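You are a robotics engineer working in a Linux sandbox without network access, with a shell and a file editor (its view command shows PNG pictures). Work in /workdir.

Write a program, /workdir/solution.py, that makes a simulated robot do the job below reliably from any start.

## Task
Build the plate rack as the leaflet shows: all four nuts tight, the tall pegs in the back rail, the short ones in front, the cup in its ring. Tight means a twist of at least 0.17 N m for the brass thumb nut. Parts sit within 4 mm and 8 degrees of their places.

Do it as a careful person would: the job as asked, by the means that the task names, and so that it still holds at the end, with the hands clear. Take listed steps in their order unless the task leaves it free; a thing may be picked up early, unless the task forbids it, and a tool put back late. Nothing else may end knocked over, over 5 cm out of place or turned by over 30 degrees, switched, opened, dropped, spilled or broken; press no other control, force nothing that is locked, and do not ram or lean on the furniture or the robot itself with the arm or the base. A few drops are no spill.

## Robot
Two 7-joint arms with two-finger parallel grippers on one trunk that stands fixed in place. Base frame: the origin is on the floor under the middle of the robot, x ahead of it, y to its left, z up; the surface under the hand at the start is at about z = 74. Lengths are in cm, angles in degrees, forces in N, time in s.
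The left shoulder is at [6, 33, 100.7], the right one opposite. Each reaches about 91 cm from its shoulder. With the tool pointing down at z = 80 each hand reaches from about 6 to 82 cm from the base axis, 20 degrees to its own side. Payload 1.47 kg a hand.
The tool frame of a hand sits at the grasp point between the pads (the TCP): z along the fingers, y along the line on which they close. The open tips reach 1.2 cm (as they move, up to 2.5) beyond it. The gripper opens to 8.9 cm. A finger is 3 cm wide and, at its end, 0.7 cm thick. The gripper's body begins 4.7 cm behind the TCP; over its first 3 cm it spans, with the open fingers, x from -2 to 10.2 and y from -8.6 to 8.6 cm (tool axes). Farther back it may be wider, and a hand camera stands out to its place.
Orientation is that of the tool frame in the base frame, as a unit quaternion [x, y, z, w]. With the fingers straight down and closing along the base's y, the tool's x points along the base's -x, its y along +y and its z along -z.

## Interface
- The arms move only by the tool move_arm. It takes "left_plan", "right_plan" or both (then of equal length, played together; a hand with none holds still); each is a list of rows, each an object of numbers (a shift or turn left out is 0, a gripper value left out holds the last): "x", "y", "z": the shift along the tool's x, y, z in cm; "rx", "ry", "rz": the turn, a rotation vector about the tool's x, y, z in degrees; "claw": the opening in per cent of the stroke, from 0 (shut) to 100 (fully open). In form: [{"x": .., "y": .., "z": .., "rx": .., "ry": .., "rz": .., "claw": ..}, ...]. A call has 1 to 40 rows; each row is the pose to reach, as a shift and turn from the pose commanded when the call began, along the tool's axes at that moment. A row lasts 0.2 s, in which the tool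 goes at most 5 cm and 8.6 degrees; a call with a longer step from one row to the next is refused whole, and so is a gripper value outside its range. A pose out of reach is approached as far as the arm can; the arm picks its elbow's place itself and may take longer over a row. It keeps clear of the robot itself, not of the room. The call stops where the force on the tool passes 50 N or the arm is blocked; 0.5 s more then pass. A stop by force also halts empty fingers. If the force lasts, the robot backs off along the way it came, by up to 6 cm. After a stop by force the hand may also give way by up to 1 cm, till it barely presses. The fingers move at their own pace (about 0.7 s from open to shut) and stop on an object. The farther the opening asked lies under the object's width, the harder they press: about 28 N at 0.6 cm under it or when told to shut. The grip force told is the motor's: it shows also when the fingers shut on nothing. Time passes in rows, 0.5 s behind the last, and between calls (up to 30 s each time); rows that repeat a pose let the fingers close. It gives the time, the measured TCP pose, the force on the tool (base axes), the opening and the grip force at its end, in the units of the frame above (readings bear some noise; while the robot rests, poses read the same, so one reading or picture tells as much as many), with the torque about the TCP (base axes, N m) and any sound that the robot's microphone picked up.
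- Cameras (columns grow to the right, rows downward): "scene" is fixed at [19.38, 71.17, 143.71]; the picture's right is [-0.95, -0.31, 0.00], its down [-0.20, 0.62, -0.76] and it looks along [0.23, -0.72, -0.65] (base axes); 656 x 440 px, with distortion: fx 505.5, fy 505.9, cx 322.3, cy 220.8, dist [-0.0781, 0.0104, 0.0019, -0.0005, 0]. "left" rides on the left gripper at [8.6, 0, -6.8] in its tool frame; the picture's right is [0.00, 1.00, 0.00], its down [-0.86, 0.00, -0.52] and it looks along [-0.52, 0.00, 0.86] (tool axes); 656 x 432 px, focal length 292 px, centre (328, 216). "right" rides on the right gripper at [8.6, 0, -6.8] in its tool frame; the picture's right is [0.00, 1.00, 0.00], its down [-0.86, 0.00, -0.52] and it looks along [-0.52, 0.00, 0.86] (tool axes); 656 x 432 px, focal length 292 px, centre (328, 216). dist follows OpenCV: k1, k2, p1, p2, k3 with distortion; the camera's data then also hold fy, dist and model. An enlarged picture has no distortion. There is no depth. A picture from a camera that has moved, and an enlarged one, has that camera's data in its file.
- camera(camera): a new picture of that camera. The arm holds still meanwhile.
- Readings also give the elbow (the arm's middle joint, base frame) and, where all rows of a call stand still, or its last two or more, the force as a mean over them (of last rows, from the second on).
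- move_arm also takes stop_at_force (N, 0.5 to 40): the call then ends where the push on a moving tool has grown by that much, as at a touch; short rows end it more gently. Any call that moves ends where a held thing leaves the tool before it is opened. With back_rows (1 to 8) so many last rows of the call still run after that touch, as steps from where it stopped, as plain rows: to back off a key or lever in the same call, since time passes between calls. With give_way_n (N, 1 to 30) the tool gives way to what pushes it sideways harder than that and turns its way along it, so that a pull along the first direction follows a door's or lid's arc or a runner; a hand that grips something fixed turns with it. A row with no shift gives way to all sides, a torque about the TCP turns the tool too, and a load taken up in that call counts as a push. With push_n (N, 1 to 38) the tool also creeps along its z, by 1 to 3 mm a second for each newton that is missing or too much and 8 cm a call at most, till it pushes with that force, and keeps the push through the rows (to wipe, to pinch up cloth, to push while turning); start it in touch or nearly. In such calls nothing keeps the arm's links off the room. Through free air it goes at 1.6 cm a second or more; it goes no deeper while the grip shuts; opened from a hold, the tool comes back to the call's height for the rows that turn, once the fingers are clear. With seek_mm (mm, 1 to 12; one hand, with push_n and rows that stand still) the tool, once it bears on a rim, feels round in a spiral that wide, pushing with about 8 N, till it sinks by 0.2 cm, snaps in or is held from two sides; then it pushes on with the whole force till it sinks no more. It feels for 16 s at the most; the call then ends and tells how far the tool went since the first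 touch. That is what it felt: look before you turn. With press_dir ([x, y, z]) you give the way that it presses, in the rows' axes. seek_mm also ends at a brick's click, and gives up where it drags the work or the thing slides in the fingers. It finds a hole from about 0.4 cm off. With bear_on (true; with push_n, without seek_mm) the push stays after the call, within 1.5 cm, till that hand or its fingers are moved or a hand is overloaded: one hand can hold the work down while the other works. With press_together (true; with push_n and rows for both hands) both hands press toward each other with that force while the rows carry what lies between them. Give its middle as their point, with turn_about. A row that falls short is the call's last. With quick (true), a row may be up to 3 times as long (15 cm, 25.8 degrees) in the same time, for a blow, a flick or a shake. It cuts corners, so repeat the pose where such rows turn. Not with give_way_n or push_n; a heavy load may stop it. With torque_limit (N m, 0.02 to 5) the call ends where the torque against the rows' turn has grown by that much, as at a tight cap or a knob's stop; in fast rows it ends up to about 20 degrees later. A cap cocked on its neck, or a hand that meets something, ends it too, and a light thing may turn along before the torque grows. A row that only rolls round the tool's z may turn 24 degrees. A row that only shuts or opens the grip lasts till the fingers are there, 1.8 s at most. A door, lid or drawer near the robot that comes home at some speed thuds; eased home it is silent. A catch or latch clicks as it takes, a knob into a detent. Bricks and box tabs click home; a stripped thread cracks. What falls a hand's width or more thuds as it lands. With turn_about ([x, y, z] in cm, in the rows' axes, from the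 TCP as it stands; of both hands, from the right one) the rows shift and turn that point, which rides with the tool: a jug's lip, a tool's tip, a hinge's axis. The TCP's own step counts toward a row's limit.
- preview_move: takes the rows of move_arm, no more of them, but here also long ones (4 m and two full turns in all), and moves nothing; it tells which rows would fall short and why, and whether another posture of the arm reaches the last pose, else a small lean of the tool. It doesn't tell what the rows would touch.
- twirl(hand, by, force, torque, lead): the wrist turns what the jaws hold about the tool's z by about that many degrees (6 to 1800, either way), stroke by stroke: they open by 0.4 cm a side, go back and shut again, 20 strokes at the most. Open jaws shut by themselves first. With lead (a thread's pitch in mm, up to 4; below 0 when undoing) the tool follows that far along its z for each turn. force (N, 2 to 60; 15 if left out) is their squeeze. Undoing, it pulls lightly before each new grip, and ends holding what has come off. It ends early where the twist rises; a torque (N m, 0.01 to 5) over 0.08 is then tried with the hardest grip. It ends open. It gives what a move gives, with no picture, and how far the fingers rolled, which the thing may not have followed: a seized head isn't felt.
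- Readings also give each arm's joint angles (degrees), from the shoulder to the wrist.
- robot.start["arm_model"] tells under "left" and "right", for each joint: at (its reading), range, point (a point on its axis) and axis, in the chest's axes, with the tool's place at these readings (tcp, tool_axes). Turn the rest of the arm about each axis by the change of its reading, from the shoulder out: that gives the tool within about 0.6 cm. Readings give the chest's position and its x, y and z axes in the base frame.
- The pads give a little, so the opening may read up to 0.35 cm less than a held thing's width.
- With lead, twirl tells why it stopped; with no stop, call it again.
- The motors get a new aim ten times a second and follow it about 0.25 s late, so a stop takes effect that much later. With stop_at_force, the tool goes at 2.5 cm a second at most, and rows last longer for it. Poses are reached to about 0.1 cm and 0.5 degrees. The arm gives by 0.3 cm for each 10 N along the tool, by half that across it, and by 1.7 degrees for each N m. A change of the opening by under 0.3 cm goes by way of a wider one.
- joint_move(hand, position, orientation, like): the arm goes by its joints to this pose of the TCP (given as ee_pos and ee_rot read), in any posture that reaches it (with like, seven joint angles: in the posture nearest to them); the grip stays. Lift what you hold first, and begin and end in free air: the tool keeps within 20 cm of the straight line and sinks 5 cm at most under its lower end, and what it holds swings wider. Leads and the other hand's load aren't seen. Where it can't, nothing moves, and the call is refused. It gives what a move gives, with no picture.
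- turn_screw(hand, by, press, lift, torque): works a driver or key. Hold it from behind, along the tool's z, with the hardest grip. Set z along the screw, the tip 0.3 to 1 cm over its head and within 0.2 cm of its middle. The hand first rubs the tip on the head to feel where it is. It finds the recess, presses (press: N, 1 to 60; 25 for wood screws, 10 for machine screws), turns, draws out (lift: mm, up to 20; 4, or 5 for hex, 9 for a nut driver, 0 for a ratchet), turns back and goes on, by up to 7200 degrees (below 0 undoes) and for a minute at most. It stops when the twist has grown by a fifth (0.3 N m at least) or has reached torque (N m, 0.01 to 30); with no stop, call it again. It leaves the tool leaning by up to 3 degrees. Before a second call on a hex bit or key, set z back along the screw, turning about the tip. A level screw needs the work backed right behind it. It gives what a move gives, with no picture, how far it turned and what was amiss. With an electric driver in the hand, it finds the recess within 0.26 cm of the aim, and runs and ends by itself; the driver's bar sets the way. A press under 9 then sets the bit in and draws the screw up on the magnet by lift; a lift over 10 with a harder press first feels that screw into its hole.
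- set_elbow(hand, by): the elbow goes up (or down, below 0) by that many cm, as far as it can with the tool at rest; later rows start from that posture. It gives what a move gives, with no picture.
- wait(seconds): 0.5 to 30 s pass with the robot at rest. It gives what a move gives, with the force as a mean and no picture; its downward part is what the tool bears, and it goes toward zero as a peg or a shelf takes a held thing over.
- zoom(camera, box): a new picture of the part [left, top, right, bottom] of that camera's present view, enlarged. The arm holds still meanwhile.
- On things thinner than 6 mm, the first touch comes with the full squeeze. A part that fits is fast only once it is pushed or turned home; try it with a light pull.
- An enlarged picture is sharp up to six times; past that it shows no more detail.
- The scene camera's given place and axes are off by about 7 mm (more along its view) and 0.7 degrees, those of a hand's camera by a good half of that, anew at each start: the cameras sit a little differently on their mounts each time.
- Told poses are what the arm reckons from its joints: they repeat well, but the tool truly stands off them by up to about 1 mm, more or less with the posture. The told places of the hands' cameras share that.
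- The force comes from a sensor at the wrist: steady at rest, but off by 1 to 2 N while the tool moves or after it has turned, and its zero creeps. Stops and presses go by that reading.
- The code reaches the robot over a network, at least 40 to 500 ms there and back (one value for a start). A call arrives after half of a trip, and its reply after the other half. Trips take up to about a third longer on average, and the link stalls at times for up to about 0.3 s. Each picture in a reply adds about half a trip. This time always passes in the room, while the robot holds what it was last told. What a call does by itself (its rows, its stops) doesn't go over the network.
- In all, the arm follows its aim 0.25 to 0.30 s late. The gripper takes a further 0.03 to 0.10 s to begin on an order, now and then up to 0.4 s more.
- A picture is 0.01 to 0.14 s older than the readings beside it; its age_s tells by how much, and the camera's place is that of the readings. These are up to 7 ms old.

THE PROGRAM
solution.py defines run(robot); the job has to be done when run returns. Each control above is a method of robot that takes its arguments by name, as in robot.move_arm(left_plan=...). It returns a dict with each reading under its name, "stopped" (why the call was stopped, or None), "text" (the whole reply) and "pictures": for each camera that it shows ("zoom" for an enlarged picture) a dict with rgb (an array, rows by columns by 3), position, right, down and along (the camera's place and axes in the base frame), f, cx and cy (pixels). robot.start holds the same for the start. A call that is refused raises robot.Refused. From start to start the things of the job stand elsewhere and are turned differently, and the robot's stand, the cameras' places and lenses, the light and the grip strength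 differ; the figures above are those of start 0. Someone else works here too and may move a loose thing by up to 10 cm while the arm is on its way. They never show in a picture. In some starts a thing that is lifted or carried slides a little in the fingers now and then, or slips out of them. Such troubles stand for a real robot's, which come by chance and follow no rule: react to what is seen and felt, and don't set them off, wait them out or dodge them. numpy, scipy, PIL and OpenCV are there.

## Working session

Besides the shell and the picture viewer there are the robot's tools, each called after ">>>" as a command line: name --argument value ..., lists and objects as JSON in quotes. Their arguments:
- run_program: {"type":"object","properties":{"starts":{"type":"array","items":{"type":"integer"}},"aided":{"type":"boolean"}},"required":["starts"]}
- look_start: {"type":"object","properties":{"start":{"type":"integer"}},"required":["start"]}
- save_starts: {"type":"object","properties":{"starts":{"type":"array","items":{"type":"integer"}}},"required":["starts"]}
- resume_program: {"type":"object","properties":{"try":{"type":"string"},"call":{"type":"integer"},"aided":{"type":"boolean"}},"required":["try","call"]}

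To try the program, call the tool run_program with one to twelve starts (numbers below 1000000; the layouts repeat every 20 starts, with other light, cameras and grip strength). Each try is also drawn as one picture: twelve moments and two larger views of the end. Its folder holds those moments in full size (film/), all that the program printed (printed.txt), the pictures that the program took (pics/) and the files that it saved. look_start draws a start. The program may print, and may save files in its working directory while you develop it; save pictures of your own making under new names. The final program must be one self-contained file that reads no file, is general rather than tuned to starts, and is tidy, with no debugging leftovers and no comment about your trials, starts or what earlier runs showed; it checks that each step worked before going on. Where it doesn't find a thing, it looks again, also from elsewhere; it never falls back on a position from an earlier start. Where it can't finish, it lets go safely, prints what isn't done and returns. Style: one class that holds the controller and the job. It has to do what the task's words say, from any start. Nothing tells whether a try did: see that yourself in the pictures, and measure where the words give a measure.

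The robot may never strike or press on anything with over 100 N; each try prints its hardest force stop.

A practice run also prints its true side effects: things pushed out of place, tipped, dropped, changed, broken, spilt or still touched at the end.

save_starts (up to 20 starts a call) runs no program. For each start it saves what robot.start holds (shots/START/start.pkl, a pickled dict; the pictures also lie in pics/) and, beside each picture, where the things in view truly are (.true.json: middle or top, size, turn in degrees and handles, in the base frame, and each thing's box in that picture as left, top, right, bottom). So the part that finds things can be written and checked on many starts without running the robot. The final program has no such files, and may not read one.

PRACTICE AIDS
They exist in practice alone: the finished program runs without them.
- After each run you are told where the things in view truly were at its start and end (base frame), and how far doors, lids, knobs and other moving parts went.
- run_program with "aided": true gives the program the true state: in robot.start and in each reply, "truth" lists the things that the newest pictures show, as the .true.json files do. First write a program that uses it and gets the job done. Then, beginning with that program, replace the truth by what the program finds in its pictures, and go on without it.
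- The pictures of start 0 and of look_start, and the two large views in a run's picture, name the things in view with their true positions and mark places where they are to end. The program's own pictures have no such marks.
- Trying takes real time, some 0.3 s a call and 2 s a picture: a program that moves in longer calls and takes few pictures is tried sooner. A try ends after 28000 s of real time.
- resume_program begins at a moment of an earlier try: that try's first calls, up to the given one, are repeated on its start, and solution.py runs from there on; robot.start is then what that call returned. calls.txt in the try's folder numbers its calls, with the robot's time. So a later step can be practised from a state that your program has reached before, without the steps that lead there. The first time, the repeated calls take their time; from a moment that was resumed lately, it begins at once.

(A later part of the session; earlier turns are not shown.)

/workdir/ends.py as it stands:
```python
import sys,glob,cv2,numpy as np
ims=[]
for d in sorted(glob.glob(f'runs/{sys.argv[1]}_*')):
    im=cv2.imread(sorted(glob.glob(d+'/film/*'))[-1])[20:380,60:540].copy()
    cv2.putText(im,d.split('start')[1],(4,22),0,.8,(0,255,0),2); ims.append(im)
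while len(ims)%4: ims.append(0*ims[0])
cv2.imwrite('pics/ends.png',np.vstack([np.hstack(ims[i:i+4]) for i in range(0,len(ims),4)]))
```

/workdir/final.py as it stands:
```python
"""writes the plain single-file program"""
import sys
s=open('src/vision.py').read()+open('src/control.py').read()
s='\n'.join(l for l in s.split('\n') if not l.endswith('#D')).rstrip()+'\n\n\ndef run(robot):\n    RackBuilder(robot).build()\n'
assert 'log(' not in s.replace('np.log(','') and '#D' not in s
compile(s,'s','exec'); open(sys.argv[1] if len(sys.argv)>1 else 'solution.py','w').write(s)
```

View /workdir/pics/m.png

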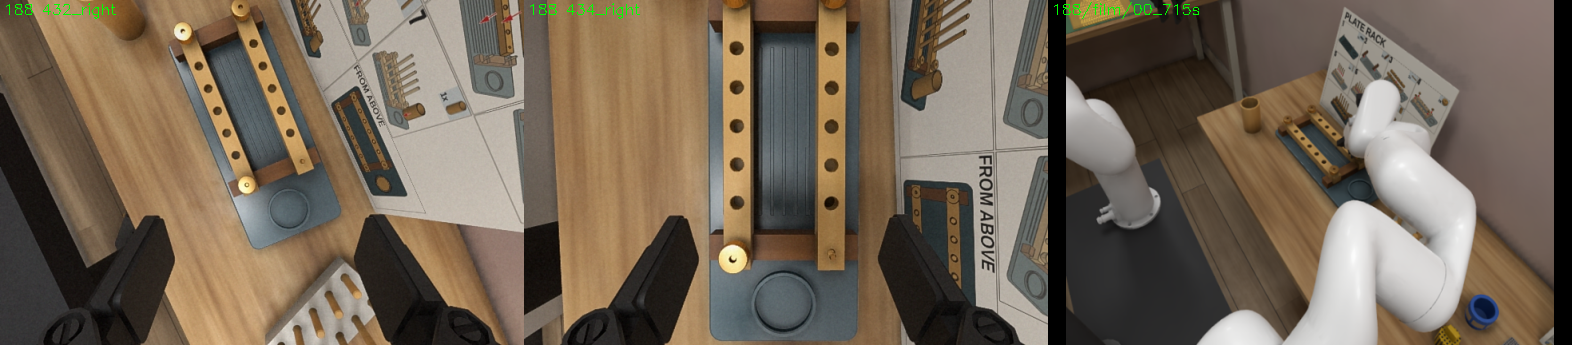

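>>> run_program --starts '[188,195,196,197,198,199,200,201,202,208]'

```text
start 188: the program ran to its end; ended at 1221 s after 632 calls; force stops 0; side effects: none; picture: runs/035_start188/film.png
truly, at the start (base frame, cm): blue drip board middle [57.4, 20.5, 76.8], turned -87.0 degrees; notched bearer middle [56.9, 42.8, 75.0], turned -81.0 degrees; peg rail middle [35.7, 21.6, 75.0], turned -88.0 degrees; notched bearer middle [55.7, 50.3, 75.0], turned 93.0 degrees; peg rail middle [43.7, 16.7, 75.0], turned -85.0 degrees; short peg middle [59.1, -6.6, 77.9], turned -67.0 degrees; short peg middle [55.8, -8.1, 77.9], turned -67.0 degrees; short peg middle [52.5, -9.5, 77.9], turned -67.0 degrees; short peg middle [49.2, -10.9, 77.9], turned -67.0 degrees; short peg middle [45.9, -12.3, 77.9], turned -67.0 degrees; tall peg middle [61.3, -11.8, 80.1], turned -67.0 degrees; tall peg middle [58.0, -13.2, 80.1], turned -67.0 degrees; tall peg middle [54.7, -14.6, 80.1], turned -67.0 degrees; tall peg middle [51.4, -16.1, 80.1], turned -67.0 degrees; tall peg middle [48.1, -17.5, 80.1], turned -67.0 degrees; cutlery cup middle [44.6, 43.5, 78.5], turned -97.0 degrees
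truly, at the end (base frame, cm): blue drip board middle [57.3, 20.4, 76.8], turned -87.0 degrees; notched bearer middle [57.6, 13.3, 76.2], turned -88.0 degrees; peg rail middle [61.4, 24.6, 77.4], turned -87.0 degrees; notched bearer middle [56.7, 35.6, 76.2], turned 93.0 degrees; peg rail middle [53.0, 24.3, 77.4], turned -87.0 degrees; short peg middle [53.3, 17.5, 80.3], turned -87.0 degrees; short peg middle [53.1, 20.9, 80.3], turned -164.0 degrees; short peg middle [53.0, 24.3, 80.3], turned -177.0 degrees; short peg middle [52.8, 27.7, 80.3], turned 3.0 degrees; short peg middle [52.7, 31.1, 80.3], turned 2.0 degrees; tall peg middle [61.7, 17.8, 82.5], turned -117.0 degrees; tall peg middle [61.5, 21.2, 82.5], turned -162.0 degrees; tall peg middle [61.4, 24.6, 82.5], turned -163.0 degrees; tall peg middle [61.2, 28.0, 82.5], turned -162.0 degrees; tall peg middle [61.1, 31.4, 82.5], turned 2.0 degrees; cutlery cup middle [58.0, 6.9, 79.7], turned 175.0 degrees
The rack is built.

start 195: the program ran to its end; ended at 1401 s after 644 calls; force stops 0; side effects: none; picture: runs/035_start195/film.png
truly, at the start (base frame, cm): blue drip board middle [57.8, 17.0, 76.8], turned -90.0 degrees; notched bearer middle [56.6, 41.7, 75.0], turned -98.0 degrees; peg rail middle [37.3, 18.6, 75.0], turned -88.0 degrees; notched bearer middle [57.0, 50.9, 75.0], turned 98.0 degrees; peg rail middle [46.4, 14.1, 75.0], turned -93.0 degrees; short peg middle [74.2, -9.9, 77.9], turned -100.0 degrees; short peg middle [70.6, -9.3, 77.9], turned -100.0 degrees; short peg middle [67.1, -8.6, 77.9], turned -100.0 degrees; short peg middle [63.5, -8.0, 77.9], turned -100.0 degrees; short peg middle [60.0, -7.3, 77.9], turned -100.0 degrees; tall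 peg middle [73.2, -15.4, 80.1], turned -100.0 degrees; tall peg middle [69.6, -14.8, 80.1], turned -100.0 degrees; tall peg middle [66.1, -14.1, 80.1], turned -100.0 degrees; tall peg middle [62.5, -13.5, 80.1], turned -100.0 degrees; tall peg middle [59.0, -12.8, 80.1], turned -100.0 degrees; cutlery cup middle [42.8, 38.9, 78.5], turned -140.0 degrees
truly, at the end (base frame, cm): blue drip board middle [57.6, 17.0, 76.8], turned -90.0 degrees; notched bearer middle [57.5, 9.8, 76.2], turned -90.0 degrees; peg rail middle [61.8, 20.9, 77.4], turned -91.0 degrees; notched bearer middle [57.7, 32.2, 76.2], turned 89.0 degrees; peg rail middle [53.4, 21.0, 77.4], turned -90.0 degrees; short peg middle [53.4, 14.2, 80.3], turned -16.0 degrees; short peg middle [53.4, 17.6, 80.3], turned -75.0 degrees; short peg middle [53.4, 21.0, 80.3], turned 179.0 degrees; short peg middle [53.4, 24.4, 80.3], turned -165.0 degrees; short peg middle [53.5, 27.8, 80.3], turned 180.0 degrees; tall peg middle [61.8, 14.1, 82.5], turned -150.0 degrees; tall peg middle [61.8, 17.6, 82.5], turned 179.0 degrees; tall peg middle [61.8, 20.9, 82.5], turned 180.0 degrees; tall peg middle [61.9, 24.3, 82.5], turned 179.0 degrees; tall peg middle [61.9, 27.8, 82.5], turned 180.0 degrees; cutlery cup middle [57.5, 3.5, 79.7], turned 130.0 degrees
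The rack is built.

start 196: the program ran to its end; ended at 1255 s after 629 calls; force stops 0; side effects: none; picture: runs/035_start196/film.png
truly, at the start (base frame, cm): blue drip board middle [61.7, 16.9, 76.8], turned -92.0 degrees; notched bearer middle [62.2, 42.4, 75.0], turned -113.0 degrees; peg rail middle [39.7, 17.3, 75.0], turned -91.0 degrees; notched bearer middle [68.5, 49.8, 75.0], turned -88.0 degrees; peg rail middle [47.3, 21.4, 75.0], turned -78.0 degrees; short peg middle [66.9, -4.8, 77.9], turned -87.0 degrees; short peg middle [63.3, -5.0, 77.9], turned -87.0 degrees; short peg middle [59.7, -5.2, 77.9], turned -87.0 degrees; short peg middle [56.1, -5.3, 77.9], turned -87.0 degrees; short peg middle [52.6, -5.5, 77.9], turned -87.0 degrees; tall peg middle [67.2, -10.4, 80.1], turned -87.0 degrees; tall peg middle [63.6, -10.6, 80.1], turned -87.0 degrees; tall peg middle [60.0, -10.7, 80.1], turned -87.0 degrees; tall peg middle [56.4, -10.9, 80.1], turned -87.0 degrees; tall peg middle [52.8, -11.1, 80.1], turned -87.0 degrees; cutlery cup middle [45.9, 42.9, 78.5], turned -4.0 degrees
truly, at the end (base frame, cm): blue drip board middle [61.4, 17.0, 76.8], turned -92.0 degrees; notched bearer middle [61.1, 9.8, 76.2], turned -92.0 degrees; peg rail middle [65.7, 20.8, 77.4], turned -92.0 degrees; notched bearer middle [61.9, 32.2, 76.2], turned -92.0 degrees; peg rail middle [57.4, 21.1, 77.4], turned -92.0 degrees; short peg middle [57.1, 14.3, 80.3], turned -152.0 degrees; short peg middle [57.2, 17.7, 80.3], turned -167.0 degrees; short peg middle [57.4, 21.1, 80.3], turned 178.0 degrees; short peg middle [57.5, 24.5, 80.3], turned 178.0 degrees; short peg middle [57.6, 27.9, 80.3], turned -29.0 degrees;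 tall peg middle [65.5, 14.0, 82.5], turned -137.0 degrees; tall peg middle [65.6, 17.4, 82.5], turned 180.0 degrees; tall peg middle [65.7, 20.9, 82.5], turned 178.0 degrees; tall peg middle [65.8, 24.2, 82.5], turned 178.0 degrees; tall peg middle [66.0, 27.6, 82.5], turned 178.0 degrees; cutlery cup middle [61.0, 3.4, 79.7], turned -96.0 degrees
The rack is built.

start 197: the program ran to its end; ended at 1205 s after 639 calls; force stops 0; side effects: none; picture: runs/035_start197/film.png
truly, at the start (base frame, cm): blue drip board middle [47.4, 21.9, 76.8], turned -92.0 degrees; notched bearer middle [48.7, 43.2, 75.0], turned -95.0 degrees; peg rail middle [28.9, 19.9, 75.0], turned -92.0 degrees; notched bearer middle [47.4, 53.9, 75.0], turned -92.0 degrees; peg rail middle [33.3, 18.1, 75.0], turned -90.0 degrees; short peg middle [53.3, -10.8, 77.9], turned -107.0 degrees; short peg middle [49.8, -9.7, 77.9], turned -107.0 degrees; short peg middle [46.4, -8.6, 77.9], turned -107.0 degrees; short peg middle [43.0, -7.5, 77.9], turned -107.0 degrees; short peg middle [39.5, -6.4, 77.9], turned -107.0 degrees; tall peg middle [51.6, -16.1, 80.1], turned -107.0 degrees; tall peg middle [48.1, -15.0, 80.1], turned -107.0 degrees; tall peg middle [44.7, -13.9, 80.1], turned -107.0 degrees; tall peg middle [41.3, -12.8, 80.1], turned -107.0 degrees; tall peg middle [37.8, -11.8, 80.1], turned -107.0 degrees; cutlery cup middle [32.9, 51.5, 78.5], turned -108.0 degrees
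truly, at the end (base frame, cm): blue drip board middle [47.3, 21.9, 76.8], turned -93.0 degrees; notched bearer middle [46.9, 14.7, 76.2], turned -93.0 degrees; peg rail middle [51.7, 25.7, 77.4], turned -93.0 degrees; notched bearer middle [48.0, 37.0, 76.2], turned -93.0 degrees; peg rail middle [43.3, 26.1, 77.4], turned -93.0 degrees; short peg middle [43.0, 19.3, 80.3], turned -138.0 degrees; short peg middle [43.1, 22.7, 80.3], turned 177.0 degrees; short peg middle [43.2, 26.1, 80.3], turned 178.0 degrees; short peg middle [43.4, 29.5, 80.3], turned 178.0 degrees; short peg middle [43.6, 32.9, 80.3], turned 177.0 degrees; tall peg middle [51.4, 18.9, 82.5], turned -149.0 degrees; tall peg middle [51.5, 22.3, 82.5], turned 177.0 degrees; tall peg middle [51.6, 25.7, 82.5], turned 177.0 degrees; tall peg middle [51.8, 29.1, 82.5], turned 177.0 degrees; tall peg middle [52.0, 32.5, 82.5], turned 177.0 degrees; cutlery cup middle [46.6, 8.3, 79.7], turned 161.0 degrees
Trying again: the fingers did not get hold of the nut.
The rack is built.

start 198: the program ran to its end; ended at 1500 s after 741 calls; force stops 0; side effects: none; picture: runs/035_start198/film.png
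truly, at the start (base frame, cm): blue drip board middle [61.9, 18.6, 76.8], turned -87.0 degrees; notched bearer middle [41.4, 46.0, 75.0], turned 178.0 degrees; peg rail middle [41.6, 18.9, 75.0], turned -83.0 degrees; notched bearer middle [64.1, 48.3, 75.0], turned 109.0 degrees; peg rail middle [49.9, 20.7, 75.0], turned -89.0 degrees; short peg middle [63.9, -7.3, 77.9], turned -73.0 degrees; short peg middle [60.5, -8.4, 77.9], turned -73.0 degrees; short peg middle [57.1, -9.5, 77.9], turned -73.0 degrees; short peg middle [53.6, -10.5, 77.9], turned -73.0 degrees; short peg middle [50.2, -11.6, 77.9], turned -73.0 degrees; tall peg middle [65.6, -12.6, 80.1], turned -73.0 degrees; tall peg middle [62.2, -13.7, 80.1], turned -73.0 degrees; tall peg middle [58.7, -14.8, 80.1], turned -73.0 degrees; tall peg middle [55.3, -15.9, 80.1], turned -73.0 degrees; tall peg middle [51.9, -16.9, 80.1], turned -73.0 degrees; cutlery cup middle [48.9, 47.3, 78.5], turned -97.0 degrees
truly, at the end (base frame, cm): blue drip board middle [61.7, 18.6, 76.8], turned -87.0 degrees; notched bearer middle [62.0, 11.5, 76.2], turned -87.0 degrees; peg rail middle [65.7, 22.8, 77.4], turned -87.0 degrees; notched bearer middle [60.9, 33.8, 76.2], turned 93.0 degrees; peg rail middle [57.3, 22.4, 77.4], turned -87.0 degrees; short peg middle [57.6, 15.6, 80.3], turned -118.0 degrees; short peg middle [57.5, 19.0, 80.3], turned -164.0 degrees; short peg middle [57.3, 22.5, 80.3], turned -162.0 degrees; short peg middle [57.2, 25.8, 80.3], turned -164.0 degrees; short peg middle [57.0, 29.2, 80.3], turned 2.0 degrees; tall peg middle [66.0, 16.0, 82.5], turned -118.0 degrees; tall peg middle [65.8, 19.4, 82.5], turned -162.0 degrees; tall peg middle [65.7, 22.8, 82.5], turned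 171.0 degrees; tall peg middle [65.5, 26.2, 82.5], turned -164.0 degrees; tall peg middle [65.3, 29.6, 82.5], turned -164.0 degrees; cutlery cup middle [62.3, 5.1, 79.7], turned 165.0 degrees
Trying again: the fingers did not get hold of the bearer.
Trying again: the fingers did not get hold of the bearer.
Trying again: the fingers did not get hold of the bearer.
Trying again: the bearer had to be drawn clear first.
Trying again: the cup was not where it had been seen.
The rack is built.

start 199: the program ran to its end; ended at 1206 s after 663 calls; force stops 0; side effects: none; picture: runs/035_start199/film.png
truly, at the start (base frame, cm): blue drip board middle [46.5, 5.8, 76.8], turned -90.0 degrees; notched bearer middle [41.3, 27.5, 75.0], turned 94.0 degrees; peg rail middle [25.8, 9.4, 75.0], turned -94.0 degrees; notched bearer middle [47.4, 35.4, 75.0], turned -91.0 degrees; peg rail middle [31.1, 13.6, 75.0], turned -90.0 degrees; short peg middle [48.1, -17.4, 77.9], turned -91.0 degrees; short peg middle [44.5, -17.3, 77.9], turned -91.0 degrees; short peg middle [40.9, -17.2, 77.9], turned -91.0 degrees; short peg middle [37.3, -17.2, 77.9], turned -91.0 degrees; short peg middle [33.7, -17.1, 77.9], turned -91.0 degrees; tall peg middle [48.0, -23.0, 80.1], turned -91.0 degrees; tall peg middle [44.4, -22.9, 80.1], turned -91.0 degrees; tall peg middle [40.8, -22.8, 80.1], turned -91.0 degrees; tall peg middle [37.2, -22.8, 80.1], turned -91.0 degrees; tall peg middle [33.6, -22.7, 80.1], turned -91.0 degrees; cutlery cup middle [30.9, 36.0, 78.5], turned -159.0 degrees
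truly, at the end (base frame, cm): blue drip board middle [46.3, 5.8, 76.8], turned -90.0 degrees; notched bearer middle [46.2, -1.4, 76.2], turned 90.0 degrees; peg rail middle [50.5, 9.8, 77.4], turned -91.0 degrees; notched bearer middle [46.5, 21.0, 76.2], turned -90.0 degrees; peg rail middle [42.2, 9.8, 77.4], turned -91.0 degrees; short peg middle [42.1, 3.0, 80.3], turned -1.0 degrees; short peg middle [42.1, 6.4, 80.3], turned -1.0 degrees; short peg middle [42.2, 9.8, 80.3], turned 0.0 degrees; short peg middle [42.2, 13.2, 80.3], turned 2.0 degrees; short peg middle [42.3, 16.6, 80.3], turned -24.0 degrees; tall peg middle [50.5, 2.9, 82.5], turned 7.0 degrees; tall peg middle [50.5, 6.3, 82.5], turned 0.0 degrees; tall peg middle [50.6, 9.8, 82.5], turned -171.0 degrees; tall peg middle [50.6, 13.1, 82.5], turned -163.0 degrees; tall peg middle [50.6, 16.5, 82.5], turned 161.0 degrees; cutlery cup middle [46.3, -7.7, 79.7], turned -142.0 degrees
Trying again: the fingers did not get hold of the bearer.
Trying again: the nut was not where it had been seen.
The rack is built.

start 200: the program ran to its end; ended at 1293 s after 642 calls; force stops 0; side effects: none; picture: runs/035_start200/film.png
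truly, at the start (base frame, cm): blue drip board middle [52.7, 5.7, 76.8], turned -91.0 degrees; notched bearer middle [48.8, 28.7, 75.0], turned -96.0 degrees; peg rail middle [30.4, 6.2, 75.0], turned -87.0 degrees; notched bearer middle [55.9, 35.2, 75.0], turned -91.0 degrees; peg rail middle [36.8, 6.1, 75.0], turned -83.0 degrees; short peg middle [59.7, -24.4, 77.9], turned -83.0 degrees; short peg middle [56.1, -24.8, 77.9], turned -83.0 degrees; short peg middle [52.6, -25.3, 77.9], turned -83.0 degrees; short peg middle [49.0, -25.7, 77.9], turned -83.0 degrees; short peg middle [45.4, -26.1, 77.9], turned -83.0 degrees; tall peg middle [60.4, -30.0, 80.1], turned -83.0 degrees; tall peg middle [56.8, -30.4, 80.1], turned -83.0 degrees; tall peg middle [53.2, -30.8, 80.1], turned -83.0 degrees; tall peg middle [49.7, -31.3, 80.1], turned -83.0 degrees; tall peg middle [46.1, -31.7, 80.1], turned -83.0 degrees; cutlery cup middle [34.3, 32.9, 78.5], turned -77.0 degrees
truly, at the end (base frame, cm): blue drip board middle [52.5, 5.8, 76.8], turned -91.0 degrees; notched bearer middle [52.4, -1.4, 76.2], turned -91.0 degrees; peg rail middle [56.7, 9.8, 77.4], turned -91.0 degrees; notched bearer middle [52.7, 21.0, 76.2], turned -91.0 degrees; peg rail middle [48.4, 9.9, 77.4], turned -91.0 degrees; short peg middle [48.2, 3.1, 80.3], turned 0.0 degrees; short peg middle [48.3, 6.5, 80.3], turned 1.0 degrees; short peg middle [48.4, 9.9, 80.3], turned -1.0 degrees; short peg middle [48.4, 13.3, 80.3], turned -1.0 degrees; short peg middle [48.4, 16.7, 80.3], turned -1.0 degrees; tall peg middle [56.6, 3.0, 82.5], turned -13.0 degrees; tall peg middle [56.7, 6.4, 82.5], turned -1.0 degrees; tall peg middle [56.7, 9.8, 82.5], turned -9.0 degrees; tall peg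 middle [56.8, 13.2, 82.5], turned -11.0 degrees; tall peg middle [56.8, 16.6, 82.5], turned -105.0 degrees; cutlery cup middle [52.3, -7.7, 79.7], turned -48.0 degrees
Trying again: the fingers did not get hold of the bearer.
The rack is built.

start 201: the program ran to its end; ended at 1329 s after 716 calls; force stops 0; side effects: none; picture: runs/035_start201/film.png
truly, at the start (base frame, cm): blue drip board middle [47.3, 24.9, 76.8], turned -91.0 degrees; notched bearer middle [33.6, 54.4, 75.0], turned -60.0 degrees; peg rail middle [27.2, 23.2, 75.0], turned -82.0 degrees; notched bearer middle [59.1, 53.7, 75.0], turned -96.0 degrees; peg rail middle [36.2, 35.4, 75.0], turned -89.0 degrees; short peg middle [59.7, -6.0, 77.9], turned -104.0 degrees; short peg middle [56.2, -5.1, 77.9], turned -104.0 degrees; short peg middle [52.7, -4.2, 77.9], turned -104.0 degrees; short peg middle [49.2, -3.4, 77.9], turned -104.0 degrees; short peg middle [45.7, -2.5, 77.9], turned -104.0 degrees; tall peg middle [58.3, -11.4, 80.1], turned -104.0 degrees; tall peg middle [54.8, -10.5, 80.1], turned -104.0 degrees; tall peg middle [51.3, -9.7, 80.1], turned -104.0 degrees; tall peg middle [47.8, -8.8, 80.1], turned -104.0 degrees; tall peg middle [44.3, -7.9, 80.1], turned -104.0 degrees; cutlery cup middle [28.4, 41.8, 78.5], turned 104.0 degrees
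truly, at the end (base frame, cm): blue drip board middle [47.2, 24.9, 76.8], turned -91.0 degrees; notched bearer middle [47.0, 17.7, 76.2], turned -91.0 degrees; peg rail middle [51.5, 28.9, 77.4], turned -92.0 degrees; notched bearer middle [47.5, 40.1, 76.2], turned -91.0 degrees; peg rail middle [43.1, 29.0, 77.4], turned -91.0 degrees; short peg middle [42.9, 22.2, 80.3], turned -121.0 degrees; short peg middle [43.0, 25.6, 80.3], turned -169.0 degrees; short peg middle [43.1, 29.0, 80.3], turned 179.0 degrees; short peg middle [43.1, 32.4, 80.3], turned 179.0 degrees; short peg middle [43.3, 35.8, 80.3], turned -174.0 degrees; tall peg middle [51.3, 22.1, 82.5], turned -119.0 degrees; tall peg middle [51.4, 25.5, 82.5], turned 179.0 degrees; tall peg middle [51.5, 28.8, 82.5], turned 179.0 degrees; tall peg middle [51.5, 32.2, 82.5], turned 179.0 degrees; tall peg middle [51.6, 35.6, 82.5], turned 155.0 degrees; cutlery cup middle [46.8, 11.3, 79.7], turned 103.0 degrees
Trying again: the cup slipped out of the fingers.
Trying again: the cup slipped out of the fingers.
Trying again: the cup had to be turned upright first.
Trying again: the cup had to be turned upright first.
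The rack is built.

start 202: the program ran to its end; ended at 1078 s after 623 calls; force stops 0; side effects: none; picture: runs/035_start202/film.png
truly, at the start (base frame, cm): blue drip board middle [60.6, 23.2, 76.8], turned -86.0 degrees; notched bearer middle [59.8, 51.2, 75.0], turned -79.0 degrees; peg rail middle [42.7, 24.4, 75.0], turned -83.0 degrees; notched bearer middle [43.5, 57.5, 75.0], turned -63.0 degrees; peg rail middle [48.3, 23.1, 75.0], turned -90.0 degrees; short peg middle [75.2, -2.7, 77.9], turned -90.0 degrees; short peg middle [71.6, -2.7, 77.9], turned -90.0 degrees; short peg middle [68.0, -2.7, 77.9], turned -90.0 degrees; short peg middle [64.4, -2.7, 77.9], turned -90.0 degrees; short peg middle [60.8, -2.7, 77.9], turned -90.0 degrees; tall peg middle [75.2, -8.3, 80.1], turned -90.0 degrees; tall peg middle [71.6, -8.3, 80.1], turned -90.0 degrees; tall peg middle [68.0, -8.3, 80.1], turned -90.0 degrees; tall peg middle [64.4, -8.3, 80.1], turned -90.0 degrees; tall peg middle [60.8, -8.3, 80.1], turned -90.0 degrees; cutlery cup middle [46.5, 46.3, 78.5], turned -103.0 degrees
truly, at the end (base frame, cm): blue drip board middle [60.3, 23.1, 76.8], turned -86.0 degrees; notched bearer middle [59.3, 38.3, 76.2], turned -87.0 degrees; peg rail middle [64.2, 27.3, 77.4], turned -86.0 degrees; notched bearer middle [60.7, 15.9, 76.2], turned -86.0 degrees; peg rail middle [55.8, 26.8, 77.4], turned -86.0 degrees; short peg middle [56.2, 20.0, 80.3], turned -131.0 degrees; short peg middle [56.0, 23.4, 80.3], turned -176.0 degrees; short peg middle [55.8, 26.8, 80.3], turned -162.0 degrees; short peg middle [55.6, 30.2, 80.3], turned -162.0 degrees; short peg middle [55.4, 33.6, 80.3], turned -176.0 degrees;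 tall peg middle [64.6, 20.6, 82.5], turned -132.0 degrees; tall peg middle [64.4, 23.9, 82.5], turned -161.0 degrees; tall peg middle [64.2, 27.3, 82.5], turned -161.0 degrees; tall peg middle [64.0, 30.7, 82.5], turned -176.0 degrees; tall peg middle [63.7, 34.1, 82.5], turned -176.0 degrees; cutlery cup middle [61.2, 9.5, 79.7], turned 171.0 degrees
The rack is built.

start 208: the program ran to its end; ended at 1171 s after 645 calls; force stops 0; side effects: none; picture: runs/035_start208/film.png
truly, at the start (base frame, cm): blue drip board middle [57.4, 20.4, 76.8], turned -87.0 degrees; notched bearer middle [56.9, 42.8, 75.0], turned -81.0 degrees; peg rail middle [35.7, 21.6, 75.0], turned -88.0 degrees; notched bearer middle [55.7, 50.2, 75.0], turned 93.0 degrees; peg rail middle [43.7, 16.7, 75.0], turned -85.0 degrees; short peg middle [59.1, -6.7, 77.9], turned -67.0 degrees; short peg middle [55.8, -8.1, 77.9], turned -67.0 degrees; short peg middle [52.5, -9.5, 77.9], turned -67.0 degrees; short peg middle [49.2, -10.9, 77.9], turned -67.0 degrees; short peg middle [45.9, -12.4, 77.9], turned -67.0 degrees; tall peg middle [61.3, -11.8, 80.1], turned -67.0 degrees; tall peg middle [58.0, -13.2, 80.1], turned -67.0 degrees; tall peg middle [54.7, -14.7, 80.1], turned -67.0 degrees; tall peg middle [51.4, -16.1, 80.1], turned -67.0 degrees; tall peg middle [48.1, -17.5, 80.1], turned -67.0 degrees; cutlery cup middle [44.6, 43.5, 78.5], turned -97.0 degrees
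truly, at the end (base frame, cm): blue drip board middle [57.2, 20.4, 76.8], turned -88.0 degrees; notched bearer middle [57.5, 13.2, 76.2], turned -88.0 degrees; peg rail middle [61.3, 24.6, 77.4], turned -88.0 degrees; notched bearer middle [56.6, 35.6, 76.2], turned 92.0 degrees; peg rail middle [52.9, 24.2, 77.4], turned -88.0 degrees; short peg middle [53.1, 17.4, 80.3], turned -88.0 degrees; short peg middle [53.0, 20.8, 80.3], turned -163.0 degrees; short peg middle [52.9, 24.2, 80.3], turned -178.0 degrees; short peg middle [52.7, 27.6, 80.3], turned 3.0 degrees; short peg middle [52.6, 31.0, 80.3], turned 3.0 degrees; tall peg middle [61.5, 17.8, 82.5], turned -117.0 degrees; tall peg middle [61.4, 21.2, 82.5], turned -162.0 degrees; tall peg middle [61.2, 24.6, 82.5], turned -162.0 degrees; tall peg middle [61.1, 28.0, 82.5], turned -163.0 degrees; tall peg middle [61.0, 31.4, 82.5], turned 3.0 degrees; cutlery cup middle [57.8, 6.8, 79.7], turned 175.0 degrees
The rack is built.
```

```bash
cd /workdir && python3 final.py && wc -l solution.py && awk 'length>120' solution.py | head; grep -n "#D\|pickle\|imwrite\|truth\|open(" solution.py | head; python3 -c "import solution; print('import ok', [n for n in dir(solution) if n[0].isupper() and isinstance(getattr(solution,n), type)])"; cp solution.py /tmp/solution_036.py; ls; grep -n "^class \|^def " solution.py
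```

```text
1665 solution.py
import ok ['RackBuilder', 'Record', 'Rotation']
base.py
bench.pkl
bench.py
bench_old.pkl
boardtest.py
bshow.py
cal003.pkl
cal008.pkl
cal171.py
caltest.py
ctx.sh
drops.py
dv.py
e1.py
e2.py
e3.py
e4.py
ed.py
ends.py
ev.py
exp188.py
exp_cup.py
exp_drop.py
exp_rec.py
final.py
lay.py
lg.py
m1.py
m2.py
m3.py
mk.py
mkbench.py
mont.py
mv.py
ov.py
p1.py
p2.py
p3.py
pics
pm.py
reach.py
runs
seg.sh
shots
show.py
solution.py
src
src_013
src_016
src_018
src_021
src_023
src_027
src_028
st.py
start0
t1.py
t10.py
t11.py
t12.py
t13.py
t14.py
t15.py
t16.py
t17.py
t18.py
t19.py
t2.py
t20.py
t21.py
t22.py
t23.py
t24.py
t25.py
t26.py
t27.py
t28.py
t29.py
t3.py
t4.py
t5.py
t6.py
t7.py
t8.py
t9.py
util.py
46:def pose(place=(0, 0, 0), turn=(0, 0, 0)):
53:def place_and_turn(frame):
57:def apply(frame, points):
61:def heading(vector):
65:def wrap(angle, period=360):
69:def tool_pose(stance):
73:def middle_of(kind, frame):
77:def top_of(kind, frame):
81:def upright(frame):
85:def on_table(frame):
89:def long_heading(kind, frame):
94:def turned(kind, frame, turn):
99:def corners(xs, ys, zs):
103:def finger_reach(opening):
109:def hull(kind):
123:def circle(middle, radius, cue, count=24):
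129:def line(start, end, cue, step=0.5, spare=0.2):
136:def rectangle(x0, x1, half, z, cue, step=0.5, spare=0.3):
141:def flanks(x, y, radius, z0, z1, eye, cue, step=0.3):
153:def moved_model(model, frame):
157:def edges(kind, eye):
198:def cylinder(radius, z0, z1, eye):
212:def prism(profile, half, eye):
224:def outline(kind, eye):
260:def project(view, points):
265:def colours(image, pixels):
270:def cover(view, points):
276:def shown(view, pixels):
282:def make_view(picture, tool, mount, opening):
298:def vivid(view):
306:def match_edges(view, model, frame, reach):
342:def misfit(match, frame):
347:def fit(view, kind, frame, loose, reaches=(.6, .3, .15, .1), model=edges, more_views=()):
378:def plan_slopes(view, z, cue, cell, blur):
394:def outline_score(slope, model, cell):
404:def peaks(score, least, apart):
409:def rounds(view, z, radius, cue=DARK):
417:def outlines(view, model, yaws, level=TABLE, cell=.35, count=4):
426:def guesses(view, kind, level):
445:def stray_guesses(view, kind, level, count):
465:def look_alikes(kind, frame):
474:def warm_coloured(view, kind, frame):
482:def right_colour(view, kind, frame):
495:def upright_freedom(kind, height=0.):
500:def stray_freedom(kind, scale=1.):
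504:def convincing(kind, result, seen=.5, expected=False):
509:def detect(view, kind, height_doubt=0., plausible=lambda frame: True):
521:def refine_mount(mount, sightings, frames):
556:def hand_boxes(opening):
570:def hand_corners(opening):
574:def clearance(stance, opening, obstacles):
582:def grips(kind, frame):
598:def grip_stance(kind, frame, yaw, tilt, shift):
614:def grip_on(kind, frame, stance):
622:def placing_tilt(grip, target):
628:def placing_stance(kind, grip, target, yaw):
638:def steps(start, end, stride=4., turn=7.5):
645:def path(stances):
650:def raised(stance, by):
654:def rack_plan():
665:class RackBuilder:
1664:def run(robot):
```

```bash
cd /workdir && python3 ends.py 035; ls -la pics/ends.png
```

```text
-rw-r--r-- 1 agent agent 2245676 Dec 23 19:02 pics/ends.png
```

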